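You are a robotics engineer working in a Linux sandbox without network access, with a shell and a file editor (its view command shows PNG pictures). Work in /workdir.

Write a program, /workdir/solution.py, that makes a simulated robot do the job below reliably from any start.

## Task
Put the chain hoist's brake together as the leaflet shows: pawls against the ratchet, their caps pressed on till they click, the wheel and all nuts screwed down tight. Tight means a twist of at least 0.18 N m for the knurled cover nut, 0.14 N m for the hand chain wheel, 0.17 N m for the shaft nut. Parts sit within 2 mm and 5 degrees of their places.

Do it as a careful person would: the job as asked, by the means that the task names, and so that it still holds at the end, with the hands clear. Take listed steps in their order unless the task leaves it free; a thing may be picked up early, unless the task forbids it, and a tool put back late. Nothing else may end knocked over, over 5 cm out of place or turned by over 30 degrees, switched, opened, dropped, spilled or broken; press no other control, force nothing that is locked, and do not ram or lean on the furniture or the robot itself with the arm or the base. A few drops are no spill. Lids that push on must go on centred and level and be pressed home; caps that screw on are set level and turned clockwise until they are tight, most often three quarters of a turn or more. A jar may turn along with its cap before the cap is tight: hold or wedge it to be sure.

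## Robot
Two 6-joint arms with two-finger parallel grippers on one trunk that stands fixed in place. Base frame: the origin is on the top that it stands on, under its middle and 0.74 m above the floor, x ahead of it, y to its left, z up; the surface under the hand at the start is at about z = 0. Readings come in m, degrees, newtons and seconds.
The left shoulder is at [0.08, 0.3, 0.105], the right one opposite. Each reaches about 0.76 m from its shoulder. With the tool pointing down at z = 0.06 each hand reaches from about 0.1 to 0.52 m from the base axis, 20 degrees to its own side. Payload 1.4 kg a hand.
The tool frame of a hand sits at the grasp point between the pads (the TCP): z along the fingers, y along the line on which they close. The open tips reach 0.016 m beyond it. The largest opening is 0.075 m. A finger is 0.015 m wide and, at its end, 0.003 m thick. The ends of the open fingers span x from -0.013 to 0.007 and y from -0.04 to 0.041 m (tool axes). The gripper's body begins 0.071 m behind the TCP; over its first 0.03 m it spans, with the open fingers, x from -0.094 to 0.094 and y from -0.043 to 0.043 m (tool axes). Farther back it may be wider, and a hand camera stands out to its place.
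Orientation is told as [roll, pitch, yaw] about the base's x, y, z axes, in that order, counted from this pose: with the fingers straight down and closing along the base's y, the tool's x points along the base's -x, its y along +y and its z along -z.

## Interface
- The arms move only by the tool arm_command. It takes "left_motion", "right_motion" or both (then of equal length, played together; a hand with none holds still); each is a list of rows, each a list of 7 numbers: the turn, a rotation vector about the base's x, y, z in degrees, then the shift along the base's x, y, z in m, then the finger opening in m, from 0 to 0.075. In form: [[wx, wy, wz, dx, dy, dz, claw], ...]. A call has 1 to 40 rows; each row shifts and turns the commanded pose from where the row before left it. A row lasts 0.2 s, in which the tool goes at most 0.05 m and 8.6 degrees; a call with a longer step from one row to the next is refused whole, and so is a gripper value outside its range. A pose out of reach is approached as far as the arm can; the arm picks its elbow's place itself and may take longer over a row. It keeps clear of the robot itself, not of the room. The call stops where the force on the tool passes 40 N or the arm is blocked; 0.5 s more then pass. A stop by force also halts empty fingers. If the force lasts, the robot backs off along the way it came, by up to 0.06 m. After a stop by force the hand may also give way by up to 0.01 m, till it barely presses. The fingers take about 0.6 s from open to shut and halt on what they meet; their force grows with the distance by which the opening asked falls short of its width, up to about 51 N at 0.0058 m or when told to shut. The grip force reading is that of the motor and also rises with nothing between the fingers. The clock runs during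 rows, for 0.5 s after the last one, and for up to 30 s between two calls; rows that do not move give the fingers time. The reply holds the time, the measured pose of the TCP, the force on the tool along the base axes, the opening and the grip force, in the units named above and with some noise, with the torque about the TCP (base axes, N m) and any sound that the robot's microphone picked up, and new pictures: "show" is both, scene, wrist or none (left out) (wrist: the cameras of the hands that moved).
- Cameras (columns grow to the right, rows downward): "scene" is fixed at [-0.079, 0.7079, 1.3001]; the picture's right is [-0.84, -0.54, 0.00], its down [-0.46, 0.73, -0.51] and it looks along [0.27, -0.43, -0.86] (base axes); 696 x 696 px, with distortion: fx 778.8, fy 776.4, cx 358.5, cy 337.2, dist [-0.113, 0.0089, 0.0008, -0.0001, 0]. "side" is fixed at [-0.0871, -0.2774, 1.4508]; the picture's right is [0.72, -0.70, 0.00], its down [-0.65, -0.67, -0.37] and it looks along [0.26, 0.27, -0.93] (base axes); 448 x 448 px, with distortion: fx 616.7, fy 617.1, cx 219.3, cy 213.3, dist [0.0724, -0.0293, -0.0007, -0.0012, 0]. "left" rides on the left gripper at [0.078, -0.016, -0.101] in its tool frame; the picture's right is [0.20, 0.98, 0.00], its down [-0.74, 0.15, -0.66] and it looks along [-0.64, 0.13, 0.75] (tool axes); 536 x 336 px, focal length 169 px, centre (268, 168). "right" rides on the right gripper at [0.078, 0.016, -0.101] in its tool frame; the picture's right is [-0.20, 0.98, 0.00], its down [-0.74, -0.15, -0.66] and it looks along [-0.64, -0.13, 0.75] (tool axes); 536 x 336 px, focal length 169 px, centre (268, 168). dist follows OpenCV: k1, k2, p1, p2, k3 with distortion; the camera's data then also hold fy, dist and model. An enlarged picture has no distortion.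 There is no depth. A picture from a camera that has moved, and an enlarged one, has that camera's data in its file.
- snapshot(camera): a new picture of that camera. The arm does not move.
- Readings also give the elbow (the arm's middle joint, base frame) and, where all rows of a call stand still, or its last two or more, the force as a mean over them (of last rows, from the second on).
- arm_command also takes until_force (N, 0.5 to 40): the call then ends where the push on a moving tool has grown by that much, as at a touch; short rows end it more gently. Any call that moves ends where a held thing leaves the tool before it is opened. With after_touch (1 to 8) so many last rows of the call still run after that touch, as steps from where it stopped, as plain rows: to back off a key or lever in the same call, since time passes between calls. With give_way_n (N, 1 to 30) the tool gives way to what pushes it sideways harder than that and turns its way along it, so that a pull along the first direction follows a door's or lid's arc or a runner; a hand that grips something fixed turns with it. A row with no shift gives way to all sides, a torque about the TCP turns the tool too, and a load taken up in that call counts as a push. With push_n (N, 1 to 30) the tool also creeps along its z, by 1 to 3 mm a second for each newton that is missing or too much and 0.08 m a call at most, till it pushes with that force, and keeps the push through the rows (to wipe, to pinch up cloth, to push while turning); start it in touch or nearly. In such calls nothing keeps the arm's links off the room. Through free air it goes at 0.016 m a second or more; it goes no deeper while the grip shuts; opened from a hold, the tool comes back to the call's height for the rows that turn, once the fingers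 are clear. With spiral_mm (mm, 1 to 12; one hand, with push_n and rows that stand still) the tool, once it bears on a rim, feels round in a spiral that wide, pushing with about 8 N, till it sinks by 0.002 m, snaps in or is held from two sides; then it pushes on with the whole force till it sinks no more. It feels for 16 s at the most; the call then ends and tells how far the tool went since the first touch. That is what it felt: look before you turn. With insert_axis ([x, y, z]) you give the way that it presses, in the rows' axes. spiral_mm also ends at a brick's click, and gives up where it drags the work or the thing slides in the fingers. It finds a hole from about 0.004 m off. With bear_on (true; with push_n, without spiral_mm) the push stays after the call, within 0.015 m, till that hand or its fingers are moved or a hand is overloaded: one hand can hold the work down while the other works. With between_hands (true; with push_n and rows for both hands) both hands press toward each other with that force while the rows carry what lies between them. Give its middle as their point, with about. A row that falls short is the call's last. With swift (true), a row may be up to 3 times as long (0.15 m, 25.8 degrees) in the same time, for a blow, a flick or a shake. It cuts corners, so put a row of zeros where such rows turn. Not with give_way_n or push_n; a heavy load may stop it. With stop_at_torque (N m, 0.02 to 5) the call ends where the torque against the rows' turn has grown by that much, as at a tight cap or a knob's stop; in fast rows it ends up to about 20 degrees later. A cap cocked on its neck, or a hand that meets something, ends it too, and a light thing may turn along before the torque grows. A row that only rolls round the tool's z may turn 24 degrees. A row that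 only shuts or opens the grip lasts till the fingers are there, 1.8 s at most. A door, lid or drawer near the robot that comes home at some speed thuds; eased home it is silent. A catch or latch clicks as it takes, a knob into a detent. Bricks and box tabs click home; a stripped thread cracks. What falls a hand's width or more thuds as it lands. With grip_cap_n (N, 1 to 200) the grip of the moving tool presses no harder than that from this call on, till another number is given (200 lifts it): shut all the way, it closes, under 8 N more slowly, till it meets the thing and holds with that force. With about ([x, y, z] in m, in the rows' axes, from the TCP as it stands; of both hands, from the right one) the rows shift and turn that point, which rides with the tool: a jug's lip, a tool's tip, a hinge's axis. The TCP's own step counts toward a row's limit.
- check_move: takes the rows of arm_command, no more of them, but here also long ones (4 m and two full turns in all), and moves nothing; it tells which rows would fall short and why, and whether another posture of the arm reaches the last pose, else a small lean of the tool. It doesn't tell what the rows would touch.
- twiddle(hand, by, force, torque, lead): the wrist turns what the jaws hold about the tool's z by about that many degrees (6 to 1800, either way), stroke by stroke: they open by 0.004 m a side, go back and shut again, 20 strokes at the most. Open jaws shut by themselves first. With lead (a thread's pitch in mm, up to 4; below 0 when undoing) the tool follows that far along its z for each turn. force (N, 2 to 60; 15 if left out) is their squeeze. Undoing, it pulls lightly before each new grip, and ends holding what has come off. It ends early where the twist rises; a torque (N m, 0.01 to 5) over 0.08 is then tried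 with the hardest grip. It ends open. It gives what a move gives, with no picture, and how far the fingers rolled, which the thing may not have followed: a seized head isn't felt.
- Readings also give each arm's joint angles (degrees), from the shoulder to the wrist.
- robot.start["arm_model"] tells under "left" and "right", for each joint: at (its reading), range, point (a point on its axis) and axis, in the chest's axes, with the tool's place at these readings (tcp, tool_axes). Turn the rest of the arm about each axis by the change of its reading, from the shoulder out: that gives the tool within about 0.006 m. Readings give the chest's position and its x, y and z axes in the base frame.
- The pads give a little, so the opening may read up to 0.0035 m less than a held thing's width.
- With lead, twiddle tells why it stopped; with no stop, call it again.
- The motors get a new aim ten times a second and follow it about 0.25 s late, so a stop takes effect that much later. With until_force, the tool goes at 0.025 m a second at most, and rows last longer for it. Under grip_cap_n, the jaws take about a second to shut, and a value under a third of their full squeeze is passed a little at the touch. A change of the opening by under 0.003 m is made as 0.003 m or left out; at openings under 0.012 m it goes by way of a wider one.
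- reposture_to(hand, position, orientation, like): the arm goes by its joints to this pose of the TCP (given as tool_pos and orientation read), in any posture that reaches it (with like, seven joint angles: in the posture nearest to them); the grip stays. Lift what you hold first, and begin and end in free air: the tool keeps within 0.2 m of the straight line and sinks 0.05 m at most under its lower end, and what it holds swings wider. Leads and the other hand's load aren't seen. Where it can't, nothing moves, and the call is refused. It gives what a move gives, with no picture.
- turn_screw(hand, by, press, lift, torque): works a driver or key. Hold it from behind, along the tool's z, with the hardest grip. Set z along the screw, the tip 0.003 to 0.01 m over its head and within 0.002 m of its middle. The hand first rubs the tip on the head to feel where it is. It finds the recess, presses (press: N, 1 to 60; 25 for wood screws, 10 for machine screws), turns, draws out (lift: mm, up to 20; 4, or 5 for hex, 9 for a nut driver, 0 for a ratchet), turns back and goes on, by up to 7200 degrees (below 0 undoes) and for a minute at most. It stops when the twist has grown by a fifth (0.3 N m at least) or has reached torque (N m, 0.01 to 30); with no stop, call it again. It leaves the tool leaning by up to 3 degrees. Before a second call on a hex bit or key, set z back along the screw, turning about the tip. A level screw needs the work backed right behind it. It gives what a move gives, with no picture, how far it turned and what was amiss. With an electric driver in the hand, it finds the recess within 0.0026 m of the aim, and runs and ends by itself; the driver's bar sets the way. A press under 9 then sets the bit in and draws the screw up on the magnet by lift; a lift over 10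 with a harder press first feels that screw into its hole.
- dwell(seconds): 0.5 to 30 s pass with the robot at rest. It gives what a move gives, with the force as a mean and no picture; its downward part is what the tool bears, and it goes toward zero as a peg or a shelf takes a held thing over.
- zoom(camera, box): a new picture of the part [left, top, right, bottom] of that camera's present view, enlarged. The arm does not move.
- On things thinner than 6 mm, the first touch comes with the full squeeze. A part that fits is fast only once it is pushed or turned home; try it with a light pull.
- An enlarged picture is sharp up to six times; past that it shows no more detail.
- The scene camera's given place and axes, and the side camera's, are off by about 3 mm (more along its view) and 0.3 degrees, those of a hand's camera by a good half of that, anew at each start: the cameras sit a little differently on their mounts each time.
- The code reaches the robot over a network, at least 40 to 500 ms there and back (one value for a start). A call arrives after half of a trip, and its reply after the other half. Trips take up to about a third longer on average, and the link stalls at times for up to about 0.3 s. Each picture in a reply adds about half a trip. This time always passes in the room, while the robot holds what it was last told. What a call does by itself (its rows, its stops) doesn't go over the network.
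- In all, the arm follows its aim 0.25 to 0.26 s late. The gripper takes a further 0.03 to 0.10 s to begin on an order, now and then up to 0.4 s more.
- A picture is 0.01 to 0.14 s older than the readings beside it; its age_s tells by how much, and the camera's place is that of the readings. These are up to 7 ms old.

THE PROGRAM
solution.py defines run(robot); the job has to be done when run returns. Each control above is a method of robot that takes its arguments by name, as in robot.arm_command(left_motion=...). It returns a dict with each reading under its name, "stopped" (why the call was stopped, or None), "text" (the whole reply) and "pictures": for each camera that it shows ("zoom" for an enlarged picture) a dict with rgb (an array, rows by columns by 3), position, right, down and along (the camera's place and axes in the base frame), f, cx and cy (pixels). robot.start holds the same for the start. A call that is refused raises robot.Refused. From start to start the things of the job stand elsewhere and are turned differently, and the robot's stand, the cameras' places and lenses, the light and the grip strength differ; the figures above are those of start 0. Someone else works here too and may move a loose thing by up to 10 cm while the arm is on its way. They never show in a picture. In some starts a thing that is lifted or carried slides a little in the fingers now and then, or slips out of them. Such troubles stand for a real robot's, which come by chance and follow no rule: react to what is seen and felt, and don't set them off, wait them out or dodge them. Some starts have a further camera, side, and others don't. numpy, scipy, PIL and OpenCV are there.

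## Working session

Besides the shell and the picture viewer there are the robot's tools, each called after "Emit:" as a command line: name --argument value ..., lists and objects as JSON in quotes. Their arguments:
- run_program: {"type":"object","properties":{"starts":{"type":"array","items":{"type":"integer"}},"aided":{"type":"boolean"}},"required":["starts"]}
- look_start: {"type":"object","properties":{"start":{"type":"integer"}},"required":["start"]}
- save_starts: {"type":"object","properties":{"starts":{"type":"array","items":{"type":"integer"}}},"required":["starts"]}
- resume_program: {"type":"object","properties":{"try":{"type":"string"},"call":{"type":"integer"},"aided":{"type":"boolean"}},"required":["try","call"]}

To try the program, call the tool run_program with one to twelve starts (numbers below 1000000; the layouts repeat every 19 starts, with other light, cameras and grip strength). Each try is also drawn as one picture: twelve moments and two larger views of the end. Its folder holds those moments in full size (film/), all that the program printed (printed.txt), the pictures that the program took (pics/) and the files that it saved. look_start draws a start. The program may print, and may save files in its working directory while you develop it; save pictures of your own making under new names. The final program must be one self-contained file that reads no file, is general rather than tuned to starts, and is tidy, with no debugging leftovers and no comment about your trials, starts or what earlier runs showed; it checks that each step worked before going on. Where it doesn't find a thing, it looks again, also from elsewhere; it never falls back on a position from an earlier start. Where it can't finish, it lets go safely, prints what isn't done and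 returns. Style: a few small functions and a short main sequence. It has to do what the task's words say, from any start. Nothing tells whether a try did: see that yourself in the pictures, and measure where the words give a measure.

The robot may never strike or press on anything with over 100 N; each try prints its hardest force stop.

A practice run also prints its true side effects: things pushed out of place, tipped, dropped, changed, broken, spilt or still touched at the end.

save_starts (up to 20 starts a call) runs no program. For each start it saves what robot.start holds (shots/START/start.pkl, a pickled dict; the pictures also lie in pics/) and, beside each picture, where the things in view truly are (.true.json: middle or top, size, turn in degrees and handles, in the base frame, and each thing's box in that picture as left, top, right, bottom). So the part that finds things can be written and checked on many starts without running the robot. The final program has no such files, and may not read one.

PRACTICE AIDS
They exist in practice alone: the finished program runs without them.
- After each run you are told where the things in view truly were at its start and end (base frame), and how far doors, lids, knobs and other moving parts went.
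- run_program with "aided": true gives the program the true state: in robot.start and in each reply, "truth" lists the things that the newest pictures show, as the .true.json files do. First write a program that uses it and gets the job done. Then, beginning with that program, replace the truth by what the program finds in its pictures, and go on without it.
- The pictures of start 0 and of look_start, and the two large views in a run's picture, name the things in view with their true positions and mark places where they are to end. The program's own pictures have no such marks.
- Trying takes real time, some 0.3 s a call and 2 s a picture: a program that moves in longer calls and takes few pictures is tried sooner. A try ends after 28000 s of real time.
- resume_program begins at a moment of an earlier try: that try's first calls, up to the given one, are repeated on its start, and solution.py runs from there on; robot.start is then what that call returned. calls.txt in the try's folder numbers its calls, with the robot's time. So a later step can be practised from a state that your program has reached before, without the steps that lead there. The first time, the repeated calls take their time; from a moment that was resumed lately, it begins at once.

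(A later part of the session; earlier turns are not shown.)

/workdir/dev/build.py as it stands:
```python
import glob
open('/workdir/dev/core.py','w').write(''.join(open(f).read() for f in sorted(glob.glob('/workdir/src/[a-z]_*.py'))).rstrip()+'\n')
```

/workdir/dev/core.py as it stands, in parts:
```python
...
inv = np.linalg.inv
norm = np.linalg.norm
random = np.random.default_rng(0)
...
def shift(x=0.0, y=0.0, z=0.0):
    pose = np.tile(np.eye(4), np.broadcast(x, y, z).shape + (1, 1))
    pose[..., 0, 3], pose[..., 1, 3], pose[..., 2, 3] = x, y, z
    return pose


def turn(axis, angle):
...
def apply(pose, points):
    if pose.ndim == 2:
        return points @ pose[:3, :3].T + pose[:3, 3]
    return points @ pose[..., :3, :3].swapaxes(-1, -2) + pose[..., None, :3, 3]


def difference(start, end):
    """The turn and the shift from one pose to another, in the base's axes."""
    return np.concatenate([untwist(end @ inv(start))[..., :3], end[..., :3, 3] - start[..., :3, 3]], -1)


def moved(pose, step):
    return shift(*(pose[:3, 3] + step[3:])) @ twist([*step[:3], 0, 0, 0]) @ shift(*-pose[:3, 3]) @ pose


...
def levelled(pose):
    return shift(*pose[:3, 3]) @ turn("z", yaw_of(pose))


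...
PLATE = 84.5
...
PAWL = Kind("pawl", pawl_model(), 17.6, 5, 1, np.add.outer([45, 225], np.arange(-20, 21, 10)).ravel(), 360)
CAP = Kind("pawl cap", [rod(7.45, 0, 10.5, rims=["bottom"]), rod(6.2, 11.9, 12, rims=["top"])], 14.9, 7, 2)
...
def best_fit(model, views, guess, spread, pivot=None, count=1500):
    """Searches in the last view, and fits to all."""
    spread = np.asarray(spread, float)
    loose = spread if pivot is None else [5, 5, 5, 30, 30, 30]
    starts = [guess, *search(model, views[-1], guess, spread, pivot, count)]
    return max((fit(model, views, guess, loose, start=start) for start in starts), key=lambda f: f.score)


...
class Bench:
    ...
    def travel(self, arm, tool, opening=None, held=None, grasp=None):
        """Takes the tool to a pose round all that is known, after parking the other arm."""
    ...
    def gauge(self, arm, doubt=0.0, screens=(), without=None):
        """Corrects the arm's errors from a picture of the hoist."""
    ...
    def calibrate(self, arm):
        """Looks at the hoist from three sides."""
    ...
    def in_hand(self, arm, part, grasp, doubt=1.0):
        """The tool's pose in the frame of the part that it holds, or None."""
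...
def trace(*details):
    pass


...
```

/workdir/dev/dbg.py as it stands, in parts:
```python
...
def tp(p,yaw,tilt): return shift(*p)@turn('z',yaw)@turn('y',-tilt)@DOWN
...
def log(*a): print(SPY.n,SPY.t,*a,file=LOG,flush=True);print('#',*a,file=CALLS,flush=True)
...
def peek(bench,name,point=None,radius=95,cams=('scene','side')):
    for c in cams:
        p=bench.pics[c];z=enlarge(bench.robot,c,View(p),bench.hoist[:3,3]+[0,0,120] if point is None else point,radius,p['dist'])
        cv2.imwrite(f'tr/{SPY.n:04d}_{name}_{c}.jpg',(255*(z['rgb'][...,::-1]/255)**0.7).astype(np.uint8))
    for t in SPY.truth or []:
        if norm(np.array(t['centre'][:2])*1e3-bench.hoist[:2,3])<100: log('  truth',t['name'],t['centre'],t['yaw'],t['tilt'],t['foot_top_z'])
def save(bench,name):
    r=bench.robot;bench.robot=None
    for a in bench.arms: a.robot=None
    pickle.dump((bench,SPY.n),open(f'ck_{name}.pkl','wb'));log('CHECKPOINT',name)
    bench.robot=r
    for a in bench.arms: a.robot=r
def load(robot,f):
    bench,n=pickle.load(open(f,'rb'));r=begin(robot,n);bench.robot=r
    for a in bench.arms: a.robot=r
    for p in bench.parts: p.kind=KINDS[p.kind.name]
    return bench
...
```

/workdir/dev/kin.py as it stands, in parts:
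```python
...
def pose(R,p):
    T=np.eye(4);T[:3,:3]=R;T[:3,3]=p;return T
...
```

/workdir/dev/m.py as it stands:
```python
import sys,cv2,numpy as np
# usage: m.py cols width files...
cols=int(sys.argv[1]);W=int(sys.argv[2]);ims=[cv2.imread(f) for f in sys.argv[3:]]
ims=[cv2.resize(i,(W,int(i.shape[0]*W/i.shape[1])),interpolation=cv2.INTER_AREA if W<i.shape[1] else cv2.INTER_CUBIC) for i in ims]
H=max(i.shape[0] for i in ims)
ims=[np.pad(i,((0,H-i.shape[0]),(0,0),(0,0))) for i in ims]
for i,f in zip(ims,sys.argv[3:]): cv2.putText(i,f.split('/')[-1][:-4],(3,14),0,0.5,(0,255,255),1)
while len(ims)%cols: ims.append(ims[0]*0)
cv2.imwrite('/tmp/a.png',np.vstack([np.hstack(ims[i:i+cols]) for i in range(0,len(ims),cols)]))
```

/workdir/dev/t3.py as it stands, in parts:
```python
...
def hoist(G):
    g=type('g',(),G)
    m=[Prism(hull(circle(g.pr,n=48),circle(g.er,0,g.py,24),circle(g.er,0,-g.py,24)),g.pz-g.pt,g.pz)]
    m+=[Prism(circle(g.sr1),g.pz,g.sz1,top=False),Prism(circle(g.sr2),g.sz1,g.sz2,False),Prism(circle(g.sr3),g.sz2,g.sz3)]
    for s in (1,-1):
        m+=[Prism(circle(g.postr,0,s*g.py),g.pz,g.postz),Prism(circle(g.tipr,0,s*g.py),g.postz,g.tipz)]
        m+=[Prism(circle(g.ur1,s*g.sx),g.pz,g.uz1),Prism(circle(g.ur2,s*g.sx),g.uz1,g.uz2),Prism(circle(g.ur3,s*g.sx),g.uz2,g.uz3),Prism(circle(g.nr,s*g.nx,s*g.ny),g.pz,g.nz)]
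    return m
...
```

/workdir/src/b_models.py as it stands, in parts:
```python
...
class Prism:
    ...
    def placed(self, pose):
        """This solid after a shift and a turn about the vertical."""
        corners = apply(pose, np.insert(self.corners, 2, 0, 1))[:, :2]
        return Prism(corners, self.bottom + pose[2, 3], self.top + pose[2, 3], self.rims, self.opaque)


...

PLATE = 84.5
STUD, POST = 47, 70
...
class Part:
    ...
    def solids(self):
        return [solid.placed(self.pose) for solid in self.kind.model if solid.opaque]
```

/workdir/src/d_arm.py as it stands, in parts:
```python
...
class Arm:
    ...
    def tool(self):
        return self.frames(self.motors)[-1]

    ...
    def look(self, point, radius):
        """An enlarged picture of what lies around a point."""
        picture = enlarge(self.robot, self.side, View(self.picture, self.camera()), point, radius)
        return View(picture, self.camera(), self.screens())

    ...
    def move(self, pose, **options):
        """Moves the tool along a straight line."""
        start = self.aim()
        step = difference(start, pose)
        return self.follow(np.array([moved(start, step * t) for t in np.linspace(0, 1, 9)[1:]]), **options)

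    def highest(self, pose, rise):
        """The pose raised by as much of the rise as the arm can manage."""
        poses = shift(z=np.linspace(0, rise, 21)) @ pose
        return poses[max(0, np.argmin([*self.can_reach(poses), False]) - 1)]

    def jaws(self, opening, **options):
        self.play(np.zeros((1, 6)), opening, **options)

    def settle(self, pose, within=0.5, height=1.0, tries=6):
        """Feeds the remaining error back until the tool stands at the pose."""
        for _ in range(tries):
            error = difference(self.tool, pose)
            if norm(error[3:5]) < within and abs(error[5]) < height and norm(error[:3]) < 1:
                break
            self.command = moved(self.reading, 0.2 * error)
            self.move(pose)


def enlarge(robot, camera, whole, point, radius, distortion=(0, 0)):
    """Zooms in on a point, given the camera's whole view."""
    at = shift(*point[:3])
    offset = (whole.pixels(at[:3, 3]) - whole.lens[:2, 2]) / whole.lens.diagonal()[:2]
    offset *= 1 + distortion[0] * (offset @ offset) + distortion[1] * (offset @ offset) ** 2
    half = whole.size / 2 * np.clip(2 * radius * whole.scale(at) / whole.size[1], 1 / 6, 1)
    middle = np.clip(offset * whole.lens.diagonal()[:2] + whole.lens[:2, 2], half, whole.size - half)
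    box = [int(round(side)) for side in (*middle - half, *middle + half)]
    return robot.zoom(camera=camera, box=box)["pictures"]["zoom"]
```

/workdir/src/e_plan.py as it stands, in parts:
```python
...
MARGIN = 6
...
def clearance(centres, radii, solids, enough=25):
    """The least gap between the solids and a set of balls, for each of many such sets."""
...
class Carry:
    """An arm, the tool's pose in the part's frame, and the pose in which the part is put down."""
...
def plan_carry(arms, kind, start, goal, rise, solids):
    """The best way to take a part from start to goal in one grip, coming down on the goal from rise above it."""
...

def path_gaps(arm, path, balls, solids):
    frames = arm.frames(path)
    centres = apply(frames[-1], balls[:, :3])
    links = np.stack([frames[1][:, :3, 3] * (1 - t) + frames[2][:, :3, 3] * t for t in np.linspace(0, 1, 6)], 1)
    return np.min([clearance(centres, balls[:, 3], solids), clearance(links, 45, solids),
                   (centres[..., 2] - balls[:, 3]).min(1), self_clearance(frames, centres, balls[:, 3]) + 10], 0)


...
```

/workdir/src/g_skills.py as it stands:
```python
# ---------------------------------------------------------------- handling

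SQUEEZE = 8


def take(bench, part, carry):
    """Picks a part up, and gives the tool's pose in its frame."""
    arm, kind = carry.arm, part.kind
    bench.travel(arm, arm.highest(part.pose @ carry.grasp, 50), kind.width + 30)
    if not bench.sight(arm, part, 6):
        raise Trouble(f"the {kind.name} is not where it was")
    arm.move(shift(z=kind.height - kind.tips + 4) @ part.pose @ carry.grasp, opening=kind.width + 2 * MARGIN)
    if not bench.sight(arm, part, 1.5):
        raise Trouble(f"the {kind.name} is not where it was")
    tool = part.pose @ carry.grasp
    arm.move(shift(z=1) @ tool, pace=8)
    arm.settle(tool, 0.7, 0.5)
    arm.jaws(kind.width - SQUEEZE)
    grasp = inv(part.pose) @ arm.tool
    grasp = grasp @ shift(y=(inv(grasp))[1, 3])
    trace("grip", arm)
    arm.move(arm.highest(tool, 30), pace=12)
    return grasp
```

```bash
cd /workdir; cat runs/012_start0/dev.txt | cut -c1-150
```

```text
1 0 fingers True
2 0 fingers True
5 6.3 gauge left 0.56 [ 1.76 -1.11  0.18  4.05  5.09 -1.04] [364.05  55.09 108.46]
7 8.8 gauge left 0.57 [ 0.19 -0.1  -0.08  0.46  0.13  0.44] [360.46  50.13 109.94]
9 12.2 gauge left 0.56 [-0.01  0.14  0.03 -0.4  -0.01  0.46] [359.6   49.99 109.96]
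9 12.2 PUT brake hub left 1.532018811356023
11 16.7 sight left 0.76 [ 0.07  0.14  0.16 -1.07 -0.1  -1.35] [356.5  449.95  19.65]
13 18.1 sight left 0.78 [ 0.11  0.26 -0.08 -0.51  0.05 -0.25] [357.52 450.84  20.75]
16 21.8 grip left w 20.9 [352.94 448.35  44.42]
19 26.4 gauge left 0.57 [ 0.03  0.13  0.05 -0.48 -0.02  0.41] [359.52  49.98 109.91]
20 26.4 held left 0.76 [-0.19 -0.38 -0.04 -0.26 -0.    0.3 ] [360.29  45.88 161.45]
23 29.4 err [ 0.11 -0.04 -0.01  0.01 -0.34  0.38]
24 29.4 held left 0.76 [-0.08 -0.08 -0.06  0.02 -0.02 -0.02] [359.95  50.32 158.11]
25 30.8 down 67 True [-1.33  2.06 67.72] [3.1, -2.7, 0.9]
28 34.4 down 54 False [ 1.13  1.39 58.51] [0.5, 0.5, 0.7]
31 36.5   truth brake hub [0.36, 0.05, 0.094] 165.0 0 [0.085, 0.103]
31 36.5 CHECKPOINT hub0
31 36.5 PUT friction disc left 1.8952449790681527
33 39.7 sight left 0.8 [ 0.14  0.41  0.55 -1.41  1.6   1.08] [435.11 403.31  22.08]
35 41.0 sight left 0.81 [ 0.07  0.13 -0.04  0.64 -0.39 -0.42] [434.37 403.29  20.58]
38 44.5 grip left w 49.3 [431.06 401.85  35.73]
41 48.9 gauge left 0.57 [ 0.16  0.25  0.06 -0.82 -0.08 -0.74] [359.18  49.92 108.76]
42 48.9 held left 0.74 [ 0.8  -0.71 -0.12 -1.91  1.44  0.35] [365.94  45.98 163.81]
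45 52.3 err [-0.03 -0.05 -0.2   0.14 -0.13  0.67]
46 52.3 held left 0.75 [ 0.19  0.15 -0.1  -0.25  0.19 -0.16] [360.07  49.92 103.67]
47 53.7 down 13 True [-1.11 -0.04 13.43] [2.9, -1.1, 0.4]
50 56.0 down 11.3 True [-0.39 -0.02 13.12] [0.1, 0.6, 0.6]
51 57.2 down 4.3 True [-0.43 -0.14  8.76] [1.8, -1.1, 6.9]
56 61.8   truth brake hub [0.36, 0.05, 0.094] 166.0 0 [0.085, 0.103]
56 61.8   truth friction disc [0.36, 0.05, 0.093] 176.0 0 [0.091, 0.094]
56 61.8 CHECKPOINT disc6
56 61.8 PUT bronze bush left 2.666955597245068
58 66.8 sight left 0.75 [-0.09 -0.06 -0.22 -1.43 -0.15  0.03] [313.65 383.28  21.03]
60 68.1 sight left 0.78 [-0.07 -0.03 -0.03 -0.68 -0.55 -0.04] [313.6  384.17  20.96]
68 75.6 grip left w 29.9 [310.59 382.56  38.49]
71 80.2 gauge left 0.55 [-0.03 -0.1  -0.15 -0.2  -1.05  0.65] [359.8   48.95 110.15]
72 80.2 held left 0.72 [-0.22 -0.01 -0.   -0.67  0.11  0.32] [362.28  52.44 164.66]
79 86.8 err [ 0.19 -0.08 -0.04 -0.59  0.2  -0.05]
80 86.8 held left 0.68 [-0.04 -0.14 -0.   -0.13  0.03 -0.04] [360.69  49.69 104.51]
81 88.2 down 13 True [ 0.37  1.45 13.35] [1.5, -1.9, 1.2]
83 89.8 down 13.0 True [-0.14  0.44 13.44] [-1.7, 1.4, 0.1]
84 91.0 down 6.0 True [0.24 0.43 8.47] [2.0, -1.9, 8.5]
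89 95.4   truth brake hub [0.36, 0.05, 0.094] 166.0 0 [0.085, 0.103]
89 95.4   truth friction disc [0.36, 0.049, 0.093] 176.0 0 [0.091, 0.094]
89 95.4   truth bronze bush [0.36, 0.05, 0.097] 170.0 0 [0.094, 0.1]
89 95.4 CHECKPOINT bush9
89 95.4 PUT ratchet ring left 1.6972365535043825
91 99.0 sight left 0.6 [ 0.04  0.21  0.05 -1.33 -0.75 -0.67] [338.1  257.53  20.33]
93 100.4 sight left 0.61 [ 0.08  0.08  0.21 -1.26 -0.06  0.14] [338.58 258.56  21.14]
98 105.1 grip left w 56.8 [335.05 258.85  38.67]
101 109.6 gauge left 0.52 [-0.02  0.09 -0.11  0.41  0.33 -0.45] [360.41  50.33 109.05]
102 109.6 held left 0.64 [-0.02  0.03  0.02 -0.29  0.09  0.11] [356.88  51.29 163.03]
109 116.5 err [ 0.03 -0.03  0.09 -0.26 -0.3  -0.43]
110 116.5 held left 0.58 [ 0.2   0.11 -0.01  0.17 -0.15  0.17] [360.08  50.43 102.1 ]
111 117.9 down 13.0 True [-0.6   1.64 13.22] [1.9, -2.3, 0.4]
114 120.6 down 6.0 True [-0.36  0.27  9.46] [1.6, -0.5, 6.5]
119 125.3   truth brake hub [0.36, 0.05, 0.094] 166.0 0 [0.085, 0.103]
119 125.3   truth friction disc [0.36, 0.049, 0.093] 176.0 0 [0.091, 0.094]
119 125.3   truth bronze bush [0.36, 0.049, 0.097] 170.0 0 [0.094, 0.1]
119 125.3   truth ratchet ring [0.36, 0.05, 0.097] -180.0 0 [0.094, 0.1]
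119 125.3 CHECKPOINT ring9
119 125.3 PUT friction disc left 2.705679617058356
121 128.9 sight left 0.82 [ 0.06  0.17 -0.1  -2.32 -1.18 -0.32] [387.27 333.59  20.68]
123 130.2 sight left 0.81 [ 0.09  0.13  0.06 -0.03 -0.08  0.31] [387.07 333.54  21.31]
129 135.8 grip left w 49.3 [383.53 332.03  36.47]
132 140.2 gauge left 0.52 [-0.06  0.04 -0.2  -0.43 -0.61  0.16] [359.57  49.39 109.66]
133 140.2 held left 0.76 [ 0.92 -0.73 -0.12 -1.95  1.4   1.01] [360.67  51.54 167.19]
136 143.7 err [ 0.09 -0.04 -0.14  0.01 -0.25  0.01]
137 143.7 held left 0.77 [ 0.12  0.08 -0.19 -0.21  0.15 -0.19] [360.2  50.1 104.3]
138 145.3 down 13.3 False [ 0.95 -0.08 17.93] [-2.6, 3.2, -0.9]
141 148.3   truth brake hub [0.36, 0.05, 0.094] 166.0 0 [0.085, 0.103]
141 148.3   truth friction disc [0.36, 0.049, 0.093] 176.0 0 [0.091, 0.094]
141 148.3   truth friction disc [0.36, 0.05, 0.102] -174.0 0 [0.1, 0.103]
141 148.3   truth bronze bush [0.359, 0.049, 0.097] 170.0 0 [0.094, 0.1]
141 148.3   truth ratchet ring [0.359, 0.049, 0.097] -179.0 0 [0.094, 0.1]
141 148.3 CHECKPOINT disc15
```

```bash
cd /workdir; t=runs/012_start0/tr; python3 dev/m.py 3 536 $t/0013_sight.jpg $t/0024_held.jpg $t/0046_held.jpg $t/0093_sight.jpg $t/0132_gauge.jpg $t/0141_after_side.jpg; sed -n '/PUT friction/,/grip left/p' runs/012_start0/moves.txt | head -12 | cut -c1-200; grep -A1 "down 54" -B2 runs/012_start0/moves.txt | cut -c1-400
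```

```text
# PUT friction disc left 1.8952449790681527
32 39.7 l 12 [0.3, 0.9, 57.0, 68.0, 346.1, -121.9] 75.0 {} -> [426.2, 401.7, 85.6] F [4.5, 1.5, 0.9] M [-0.04, 0.05, -0.04] w 74.8 0.2 
# sight left 0.8 [ 0.14  0.41  0.55 -1.41  1.6   1.08] [435.11 403.31  22.08]
34 41.0 l 2 [0.0, -0.1, 0.6, 2.2, 0.4, -41.3] 64.0 {} -> [430.6, 403.1, 45.1] F [-0.1, 0.8, 1.7] M [-0.04, 0.06, 0.0] w 63.8 0.2 
# sight left 0.81 [ 0.07  0.13 -0.04  0.64 -0.39 -0.42] [434.37 403.29  20.58]
36 42.2 l 1 [0.0, 0.0, -0.0, -1.0, -0.5, -7.5] 64.0 {} -> [429.2, 402.3, 37.2] F [-0.3, 0.9, 1.9] M [-0.03, 0.05, -0.04] w 63.8 0.0 
37 43.0 l 1 [0.1, -0.1, 0.3, 0.7, -0.5, -1.1] 64.0 {} -> [429.8, 401.2, 35.7] F [-0.8, 0.6, 1.6] M [-0.01, 0.02, -0.07] w 63.8 0.1 
38 44.5 l 1 [0.0, 0.0, 0.0, 0.0, 0.0, 0.0] 44.0 {} -> [430.3, 401.5, 35.2] F [-4.7, -0.9, 1.0] M [0.01, 0.01, -0.05] w 49.3 49.8 
# grip left w 49.3 [431.06 401.85  35.73]
# PUT friction disc left 2.705679617058356
120 128.9 l 14 [-14.9, 4.3, 66.2, 23.6, 277.0, -66.5] 75.0 {} -> [384.7, 327.7, 83.0] F [-2.4, 0.2, 0.1] M [-0.05, 0.02, -0.08] w 74.8 0.0 
# sight left 0.82 [ 0.06  0.17 -0.1  -2.32 -1.18 -0.32] [387.27 333.59  20.68]
27 32.4 l 1 [0.1, 0.2, 0.2, -0.2, -0.7, -0.5] 14.0 {} -> [360.9, 55.3, 176.9] F [-2.2, 2.0, -3.5] M [-0.05, -0.01, 0.03] w 20.9 50.2 
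28 34.4 l 5 [0.0, 0.0, -0.0, -0.1, -0.1, -13.0] 14.0 {'until_force': 10} -> [360.7, 55.4, 167.4] F [0.5, 0.5, 0.7] M [0.08, 0.05, 0.02] w 20.9 50.4 stopped in row 5 (left hand): the force on the tool changed by as much as was asked; the commanded pose now lies on the row's line, as far along as the tool got
# down 54 False [ 1.13  1.39 58.51] [0.5, 0.5, 0.7]
29 35.3 l 1 [0.0, 0.0, 0.0, 0.0, 0.0, 0.0] 28.0 {} -> [360.7, 55.4, 167.5] F [0.5, -0.2, -0.3] M [0.02, 0.01, 0.01] w 27.9 0.1 
```

View /tmp/a.png

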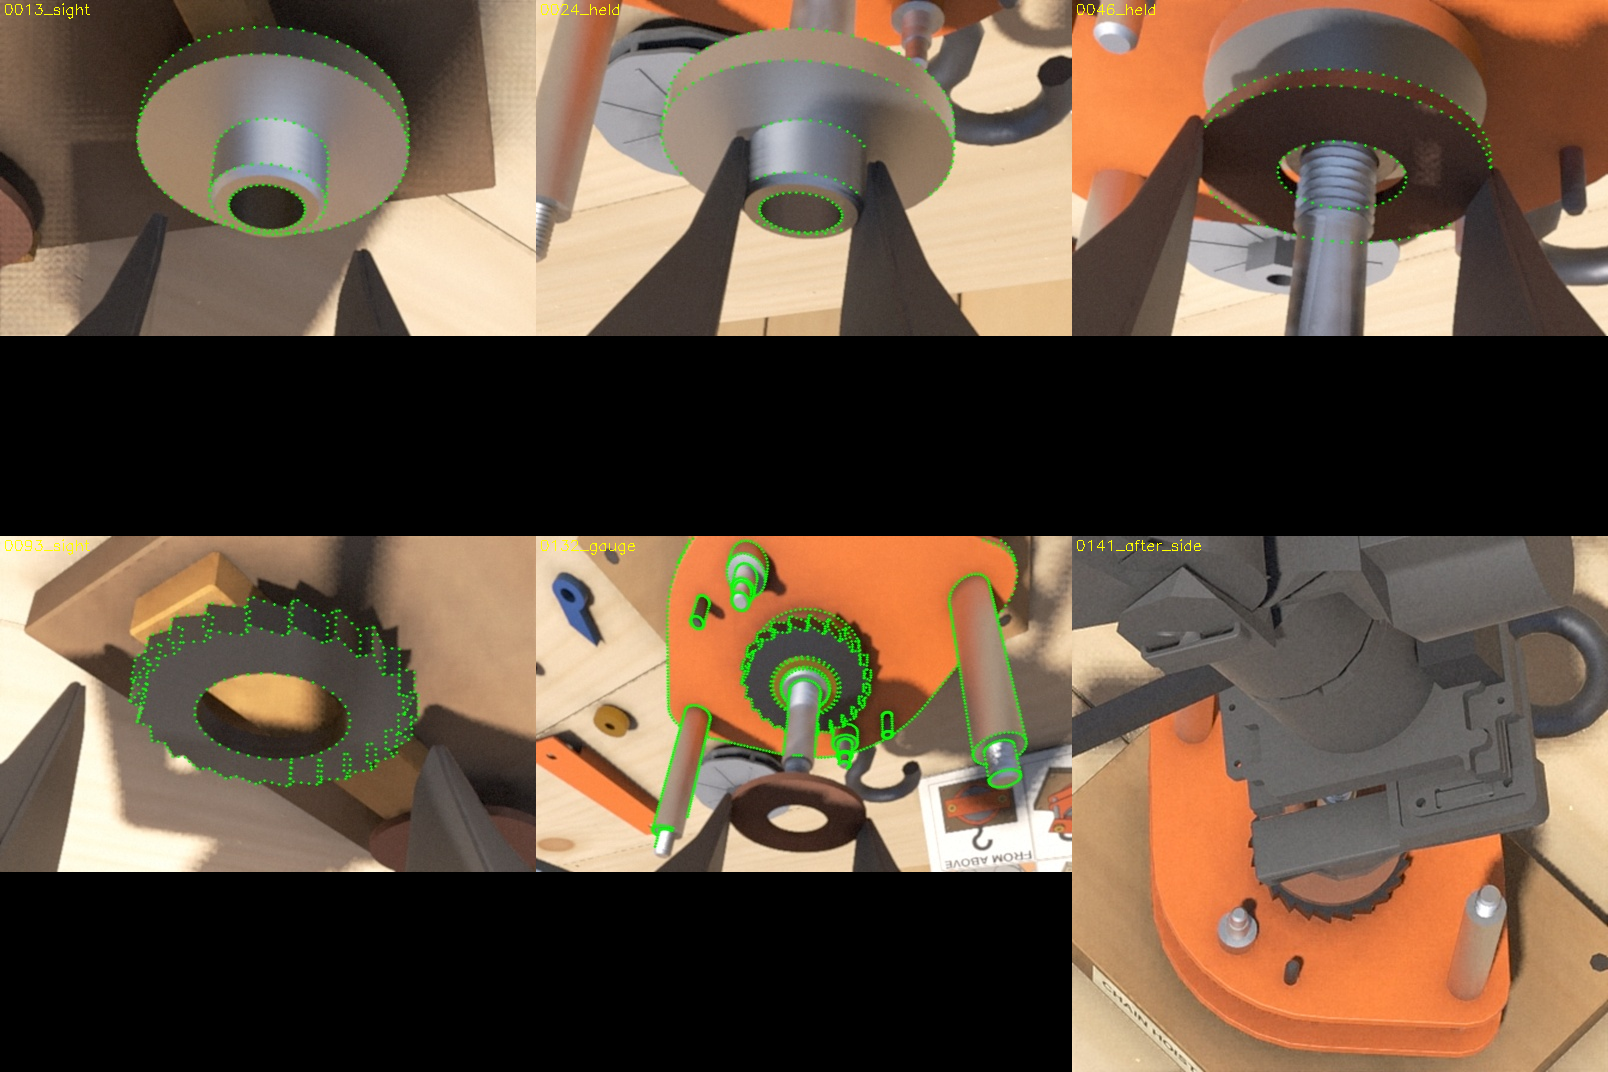

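```bash
cd /workdir; sed -i 's/^PLATE = 84.5/PLATE = 85/' src/b_models.py; python3 dev/m.py 5 300 runs/002_start0/pics/*zoom.png runs/003_start17/pics/*zoom.png
```

```text
(no output)
```

View /tmp/a.png

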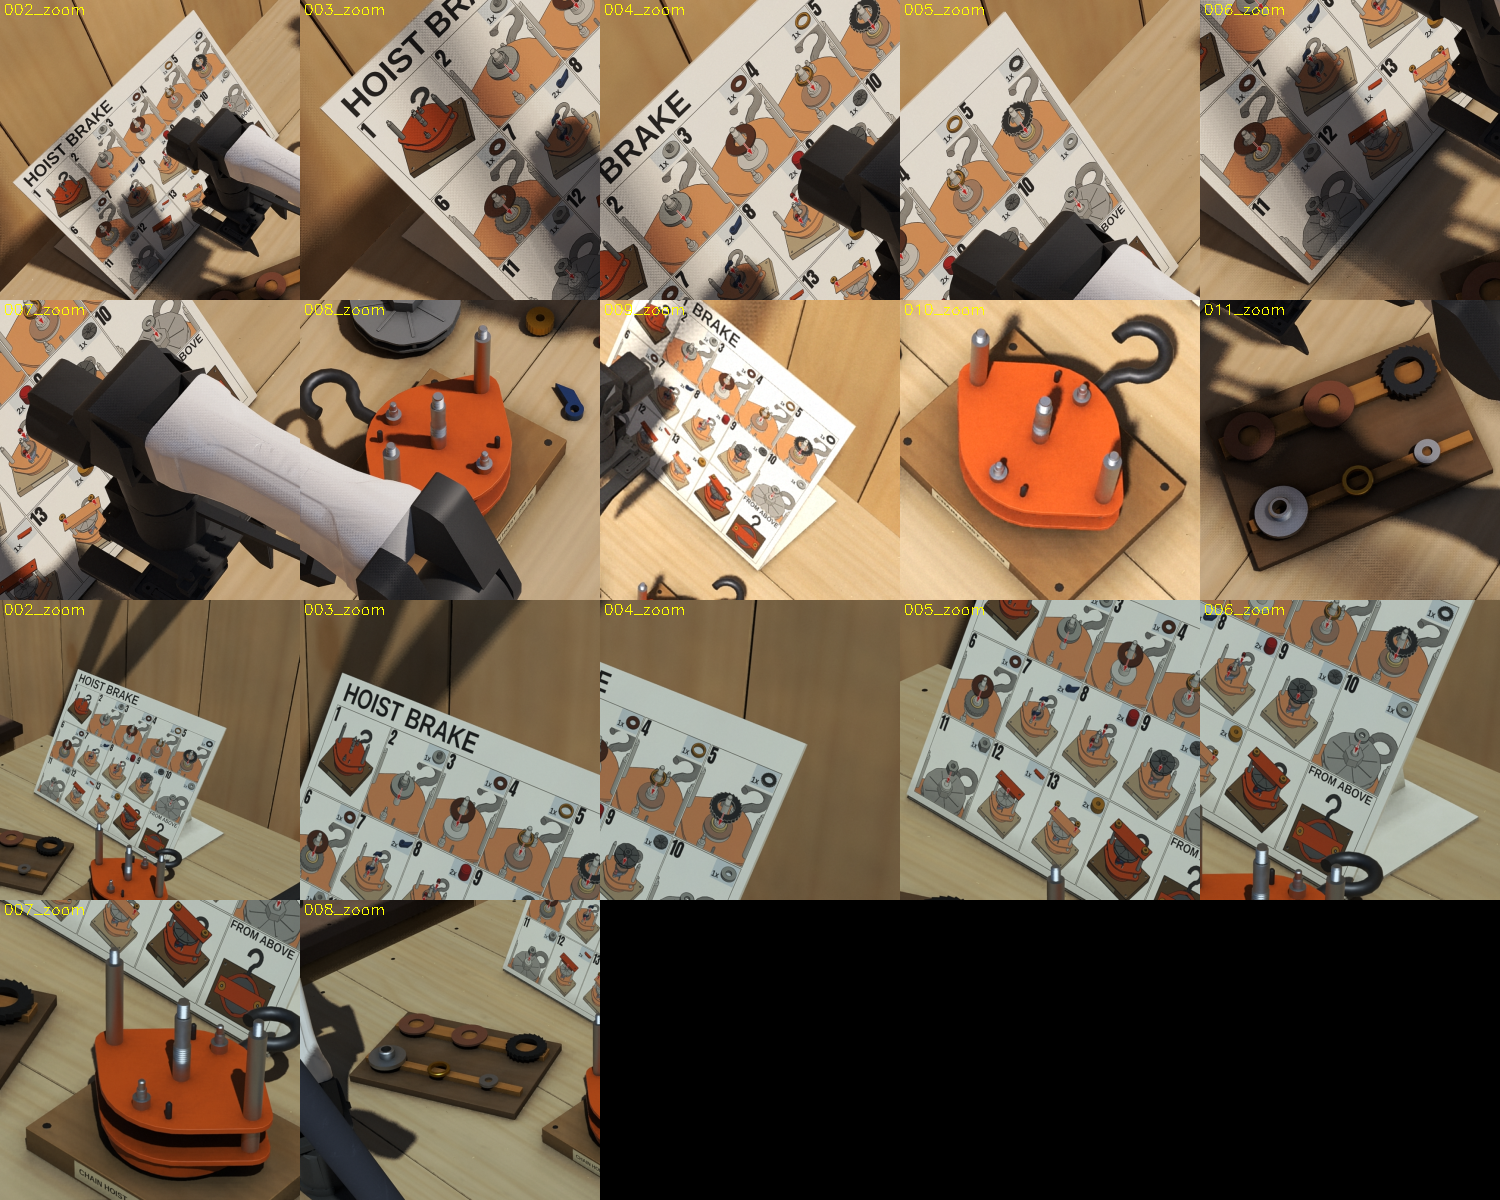

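```bash
cd /workdir; python3 - <<'EOF'
s=open('src/d_arm.py').read()
i=s.index('    def settle(');j=s.index('def enlarge')
s=s[:i]+'''    def trim(self, pose, gain=0.8, height=True):
        """Makes the next move take up the error that is left against a pose."""
        self.command = moved(self.command, -gain * difference(self.tool, pose) * [1, 1, 1, 1, 1, height])

    def settle(self, pose, within=0.5, height=1.0, tries=5):
        for _ in range(tries):
            error = difference(self.tool, pose)
            if norm(error[3:5]) < within and abs(error[5]) < height and norm(error[:3]) < 1:
                break
            self.trim(pose)
            self.move(pose)


'''+s[j:]
open('src/d_arm.py','w').write(s)
s=open('src/e_plan.py').read()
s=s.replace('''def path_gaps(''','''def plan_relay(arms, kind, start, goal, rise, solids):
    """A carry to a free place on the table from which the goal is easier to reach."""
    spots = shift(random.uniform(130, 480, 600), random.uniform(-420, 420, 600)) @ turn("z", random.uniform(0, 360, 600))
    rim = np.vstack([np.insert(solid.rim[::4], 2, 0, 1) for solid in kind.model])
    spots = spots[clearance(apply(spots, rim), 0, solids, 40) > 35][:120]
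    best = Carry(np.inf)
    for spot in spots:
        onward = plan_carry(arms, kind, spot, goal, rise, solids).cost + norm(spot[:3, 3] - start[:3, 3]) / 300
        if onward < best.cost:
            there = plan_carry(arms, kind, start, spot, 30, solids)
            there.cost += plan_carry(arms, kind, there.goal, goal, rise, solids).cost * 0 + onward if there.arm else 0
            best = min(best, there, key=lambda carry: carry.cost)
    return best


def path_gaps(''').replace('''            there.cost += plan_carry(arms, kind, there.goal, goal, rise, solids).cost * 0 + onward if there.arm else 0
''','''            there.cost += onward
''')
open('src/e_plan.py','w').write(s)
EOF
cat >> src/g_skills.py <<'EOF'
def put_down(bench, part, carry, grasp):
    """Sets a held part on the table."""
    arm = carry.arm
    bench.travel(arm, arm.highest(carry.goal @ grasp, 30), held=part, grasp=grasp)
    arm.move(shift(z=-6) @ carry.goal @ grasp, until_force=8, pace=4)
    part.pose = levelled(arm.tool @ inv(grasp))
    part.pose[2, 3] = 0
    let_go(arm, part.kind)


def let_go(arm, kind):
    arm.jaws(kind.width + MARGIN)
    arm.move(arm.highest(arm.tool, 40), pace=15)


def feel_down(arm, grasp, goal, depth, tries=12):
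    """Creeps down to a depth above the goal with a light push, feeling round if the part bears on a rim."""
    height = (inv(goal) @ arm.tool @ inv(grasp))[2, 3]
    stuck, aside = 0, np.zeros(2)
    while height > depth + 1 and stuck < tries:
        arm.trim(shift(*aside, height) @ goal @ grasp, 0.7, height=False)
        angle = 2.4 * stuck
        aside = 0.45 * np.sqrt(max(0, stuck - 2)) * np.array([np.cos(angle), np.sin(angle)])
        arm.move(shift(*aside, max(height - 2.5, depth - 1.5)) @ goal @ grasp, pace=1.3)
        now = (inv(goal) @ arm.tool @ inv(grasp))[:3, 3]
        trace(f"feel {now} {stuck} {arm.reply[arm.side + '_contact_force']}")
        stuck, height = 0 if now[2] < height - 0.8 else stuck + 1, now[2]
    return height


EOF
python3 dev/build.py; cat > solution.py <<'EOF'
import sys; sys.path.insert(0,'/workdir/dev')
from dbg import *
import dbg
def fetch(b,kind,seat,over):
    P=b.hoist@shift(z=PLATE);rise=over-seat[2,3]+6
    while True:
        c,part=min([(plan_carry(b.arms,kind,p.pose,P@seat,rise,b.solids(p)),p) for p in b.parts if p.kind is kind and not p.fitted],key=lambda c:c[0].cost)
        relay=c.cost>5
        if relay: c=plan_relay(b.arms,kind,part.pose,P@seat,rise,b.solids(part))
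        arm=c.arm;log('PUT',kind.name,arm.side,c.cost,relay,c.goal[:3,3])
        if arm.doubt[0,0]>0.99: b.calibrate(arm)
        g=take(b,part,c)
        if not relay: break
        put_down(b,part,c,g)
    b.travel(arm,shift(z=rise)@c.goal@g,held=part,grasp=g)
    b.gauge(arm,screens=[x.placed(levelled(arm.tool@inv(g))).planes-[0,0,0,2] for x in kind.model if x.opaque])
    g2=b.in_hand(arm,part,g);g=g if g2 is None else g2
    arm.move(shift(z=rise-1)@c.goal@g)
    return arm,part,g,c.goal
def run(robot):
    b=load(robot,'/workdir/runs/012_start0/ck_disc15.pkl');arm=b.arms[0]
    b.hoist[2,3]=0
    b.travel(arm,tp([480,230,170],10,45))
    v=arm.look(np.array([700,230,130.]),400);cv2.imwrite('tr/leaf0.png',v.rgb[...,::-1])
    for i,P in enumerate([(670,300,130),(670,230,130),(670,160,130)]):
        v=arm.look(np.array(P,float),60);cv2.imwrite(f'tr/leaf{i+1}.png',v.rgb[...,::-1])
    for seat in (shift(-47,0,8)@turn('z',-90),shift(47,0,8)@turn('z',90)):
        arm,part,g,goal=fetch(b,PAWL,seat,24)
        h=feel_down(arm,g,goal,0)
        b.in_hand(arm,part,g);peek(b,'held',cams=[])
        let_go(arm,PAWL);part.pose=goal;part.fitted=True
        b.robot.dwell(seconds=1);b.gauge(arm)
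        v=arm.look(apply(goal,np.array([8,8,4.])),28);f=best_fit(PAWL.model,[v],goal,[.5,.5,4,.5,.5,.5]);core.trace('placed',arm,v,PAWL.model,f,goal)
        peek(b,'after',cams=['side'])
    save(b,'pawls')
    for seat in (shift(-47,0,16),shift(47,0,16)):
        arm,part,g,goal=fetch(b,CAP,seat,24)
        h=feel_down(arm,g,goal,0,5)
        b.in_hand(arm,part,g)
        for F in (10,18,26,34):
            arm.move(shift(z=-12)@arm.tool,until_force=F,pace=2);log('press',F,(inv(goal)@arm.tool@inv(g))[:3,3],arm.reply['text'].split('\n')[-1])
            if 'click' in arm.reply['text']: break
        b.in_hand(arm,part,g)
        let_go(arm,CAP);part.pose=goal;part.fitted=True
        v=arm.look(apply(goal,np.array([0,0,6.])),20);f=best_fit(CAP.model,[v],goal,[.5,.5,4,.5,.5,1.5]);core.trace('placed',arm,v,CAP.model,f,goal)
        peek(b,'after',cams=['side'])
    save(b,'caps')
EOF
```

```text
(no output)
```

Emit:
resume_program --try "012_start0" --call 141 --aided true

```text
start 0: the program crashed; ended at 244 s after 70 calls; force stops 0; side effects: none; picture: runs/013_start0/film.png
truly, at the start (base frame, m): brake hub middle [0.356, 0.449, 0.03], turned -123.0 degrees; friction disc middle [0.433, 0.403, 0.023], turned -123.0 degrees; friction disc middle [0.387, 0.331, 0.023], turned -123.0 degrees; bronze bush middle [0.313, 0.382, 0.024], turned -123.0 degrees; ratchet ring middle [0.338, 0.256, 0.024], turned -123.0 degrees; check washer middle [0.272, 0.32, 0.023], turned -123.0 degrees; pawl middle [0.218, -0.125, 0.004], turned -79.0 degrees; pawl middle [0.311, -0.098, 0.004], turned -75.0 degrees; wheel guard middle [0.45, -0.26, 0.009], turned 173.0 degrees; pawl cap middle [0.317, -0.181, 0.006], turned -78.0 degrees; knurled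 cover nut middle [0.382, -0.164, 0.007], turned -86.0 degrees; pawl cap middle [0.127, -0.219, 0.006], turned 119.0 degrees; knurled cover nut middle [0.279, -0.396, 0.007], turned 31.0 degrees; hand chain wheel middle [0.499, -0.104, 0.02], turned -2.0 degrees; shaft nut middle [0.1, -0.002, 0.006], turned -113.0 degrees; brake parts rest middle [0.348, 0.354, 0.011], turned -123.0 degrees
truly, at the end (base frame, m): brake hub middle [0.36, 0.05, 0.094], turned 166.0 degrees; friction disc middle [0.36, 0.049, 0.093], turned 176.0 degrees; friction disc middle [0.36, 0.05, 0.102], turned -174.0 degrees; bronze bush middle [0.36, 0.049, 0.097], turned 170.0 degrees; ratchet ring middle [0.359, 0.049, 0.097], turned -179.0 degrees; check washer middle [0.272, 0.32, 0.023], turned -123.0 degrees; pawl middle [0.235, -0.252, 0.004], turned 54.0 degrees; pawl middle [0.325, 0.046, 0.106], turned -64.0 degrees; wheel guard middle [0.45, -0.26, 0.009], turned 173.0 degrees; pawl cap middle [0.317, -0.181, 0.006], turned -78.0 degrees; knurled cover nut middle [0.382, -0.164, 0.007], turned -86.0 degrees; pawl cap middle [0.127, -0.219, 0.006], turned 119.0 degrees; knurled cover nut middle [0.279, -0.396, 0.007], turned 31.0 degrees; hand chain wheel middle [0.499, -0.104, 0.02], turned -2.0 degrees; shaft nut middle [0.1, -0.002, 0.006], turned -113.0 degrees; chalk flask middle [0.1, -0.98, 0.051], turned -90.0 degrees
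Traceback (most recent call last):
  File "solution.py", line 28, in run
    arm,part,g,goal=fetch(b,PAWL,seat,24)
                    ~~~~~^^^^^^^^^^^^^^^^
  File "solution.py", line 15, in fetch
    b.travel(arm,shift(z=rise)@c.goal@g,held=part,grasp=g)
    ~~~~~~~~^^^^^^^^^^^^^^^^^^^^^^^^^^^^^^^^^^^^^^^^^^^^^^
  File "/workdir/dev/core.py", line 842, in travel
    raise Trouble(f"the {arm.side} arm was stopped on its way: {arm.reply['stopped']}")
core.Trouble: the left arm was stopped on its way: stopped in row 7 (left hand): the held thing left the tool; the commanded pose is now the measured one
```

```bash
cd /workdir; cat runs/013*/dev.txt | grep -v "truth \(brake\|fric\|bronze\)" | cut -c1-130; python3 dev/m.py 2 800 runs/013*/tr/leaf*.png
```

```text
146 150.8 PUT pawl left 1.9524841732953144 False [313.  50.  93.]
148 155.3 sight left 0.78 [ 0.08  0.02 -0.66  0.87  0.75 -0.6 ] [302.09 -93.53  -0.6 ]
150 156.6 sight left 0.84 [ 0.06  0.03  0.08 -0.81  0.52  0.38] [301.95 -92.63   0.38]
153 159.7 grip left w 16.5 [298.73 -93.53  17.25]
156 163.3 gauge left 0.51 [-0.16  0.11  0.21  1.69  2.04 -0.35] [361.69  52.04 109.65]
157 163.3 held left 0.79 [-0.05 -0.    0.02  0.28  0.94  1.27] [313.91  45.87 114.11]
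159 166.3 feel [-0.52 -1.19 10.78] 0 [2.0, -2.7, 2.2]
160 167.9 feel [-0.04 -0.25  8.69] 0 [-0.9, -1.1, 9.5]
161 168.9 feel [-0.07 -0.13  8.38] 0 [-2.6, -0.2, 13.4]
162 169.7 feel [0.27 0.14 8.11] 1 [-4.5, 3.9, 11.6]
163 170.4 feel [ 0.63 -0.2   8.18] 2 [-4.1, 4.6, 11.9]
164 171.2 feel [0.01 0.49 8.07] 3 [-6.4, 3.3, 12.4]
165 172.0 feel [0.33 0.   8.18] 4 [-2.2, 0.6, 13.8]
166 172.7 feel [0.28 0.27 8.15] 5 [-4.8, 4.3, 12.2]
167 173.7 feel [-0.01  0.54  8.06] 6 [-5.7, 3.5, 12.0]
168 174.7 feel [0.25 0.29 8.23] 7 [-5.5, 3.3, 11.5]
169 175.5 feel [-0.05  0.5   8.14] 8 [-3.5, -0.7, 15.1]
170 176.6 feel [ 0.91 -0.62  8.26] 9 [-3.8, 3.8, 9.0]
171 177.5 feel [ 0.46 -0.13  7.94] 10 [-4.3, 4.1, 12.1]
172 178.5 feel [-0.01  0.4   7.77] 11 [-3.5, -0.2, 15.7]
173 178.5 held left 0.76 [ 1.23 -0.49 -0.1   0.05  0.11  0.1 ] [313.5   49.97 100.87]
173 178.5   truth ratchet ring [0.359, 0.049, 0.097] -179.0 0 [0.094, 0.1]
173 178.5   truth pawl [0.325, 0.047, 0.106] -64.0 3 [0.101, 0.111]
177 183.2 gauge left 0.41 [-0.01  0.26  0.05 -1.04  0.42 -1.1 ] [358.96  50.42 108.9 ]
178 183.2 placed left 0.35 [-0.05  0.15 -3.14  0.64  0.45  0.54] [313.45  49.36  93.54]
179 183.2   truth ratchet ring [0.359, 0.049, 0.097] -179.0 0 [0.094, 0.1]
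179 183.2   truth pawl [0.325, 0.046, 0.106] -64.0 4 [0.101, 0.112]
179 183.2 PUT pawl right 3.601804925246738 True [ 213.07 -119.99    0.  ]
182 196.6 gauge right 0.56 [ 2.07  0.57  1.04 -6.24  6.38  5.21] [353.76  56.38 115.21]
184 199.3 gauge right 0.55 [ 0.36  0.02  0.05 -1.91  1.29  0.08] [358.09  51.29 110.08]
186 203.3 gauge right 0.48 [ 0.23  0.22  0.08 -1.69  0.6  -0.75] [358.31  50.6  109.25]
188 206.2 sight right 0.8 [ 0.02  0.1  -0.58  2.46  1.55  0.17] [ 210.51 -121.32    0.17]
190 207.5 sight right 0.84 [ 0.03  0.11  0.01  0.   -0.5   0.32] [ 210.09 -121.47    0.32]
196 212.9 grip right w 16.5 [ 206.62 -119.25   17.38]
201 222.4 PUT pawl left 1.6857294243434047 False [407.  50.  93.]
204 235.8 sight left 0.78 [-0.18 -0.1  23.6   0.35  2.39  1.37] [ 215.42 -117.32    1.37]
206 237.5 sight left 0.82 [-0.12  0.12 -0.    0.11  0.57  0.4 ] [ 215.16 -117.48    0.4 ]
209 240.6 grip left w 16.5 [ 212.38 -114.22   17.79]
```

View /tmp/a.png

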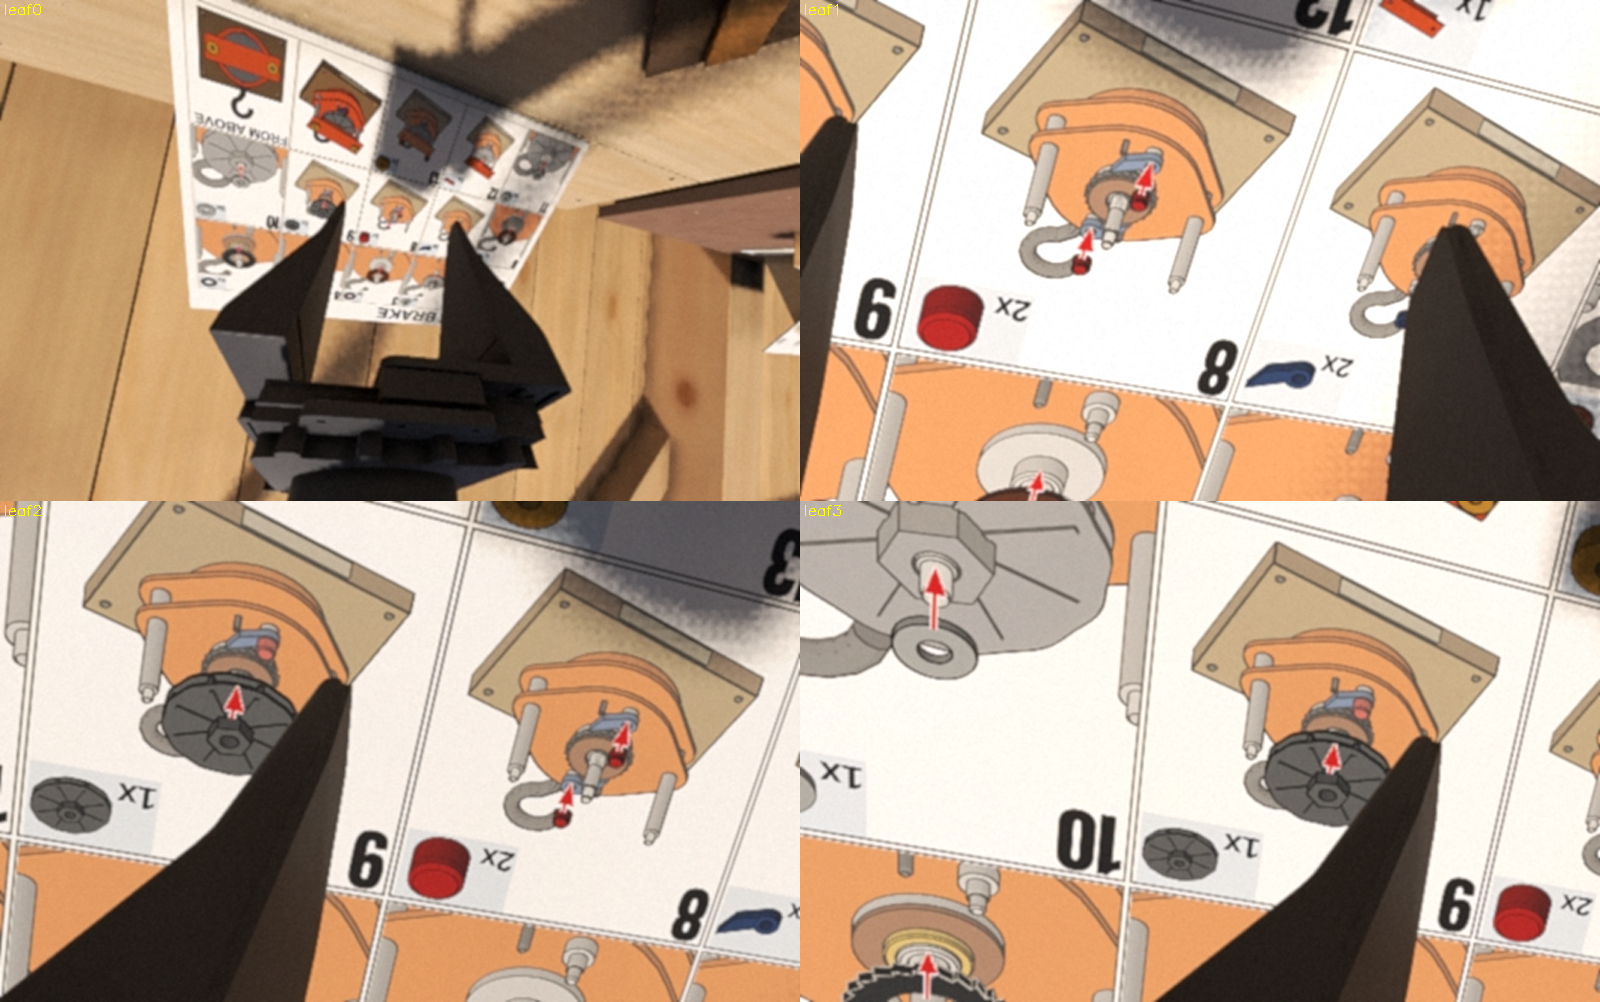

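```bash
cd /workdir; t=runs/013_start0/tr; python3 dev/m.py 3 536 $t/0150_sight.jpg $t/0157_held.jpg $t/0173_held.jpg $t/0178_placed.jpg $t/0190_sight.jpg $t/0206_sight.jpg; tail -5 runs/013_start0/moves.txt | cut -c1-260
```

```text
208 239.6 l 1 [-0.4, -0.1, 0.1, -1.0, -0.5, -2.8] 29.6 {} -> [217.0, -113.1, 20.6] F [1.5, -2.8, 5.0] M [0.06, 0.1, -0.03] w 29.9 0.1 
209 240.6 l 1 [0.0, 0.0, 0.0, 0.0, 0.0, 0.0] 9.6 {} -> [215.9, -113.8, 20.5] F [-1.1, 3.9, 3.1] M [-0.07, 0.02, -0.05] w 16.5 34.8 
# grip left w 16.5 [ 212.38 -114.22   17.79]
210 241.8 l 3 [-0.0, -0.0, 0.0, 0.2, 0.2, 30.0] 9.6 {} -> [218.2, -113.1, 45.0] F [-0.6, 1.0, -3.0] M [-0.07, 0.0, -0.01] w 16.5 33.7 
211 244.4 l 26 [-14.3, 20.5, 42.5, 189.1, 165.3, 83.1] 9.6 {} -> [205.6, -210.9, 253.3] F [-0.3, -0.6, -0.2] M [0.01, 0.0, 0.0] w 9.9 0.0 heard: thud stopped in row 7 (left hand): the held thing left the tool; the commanded pose is now the measured one
```

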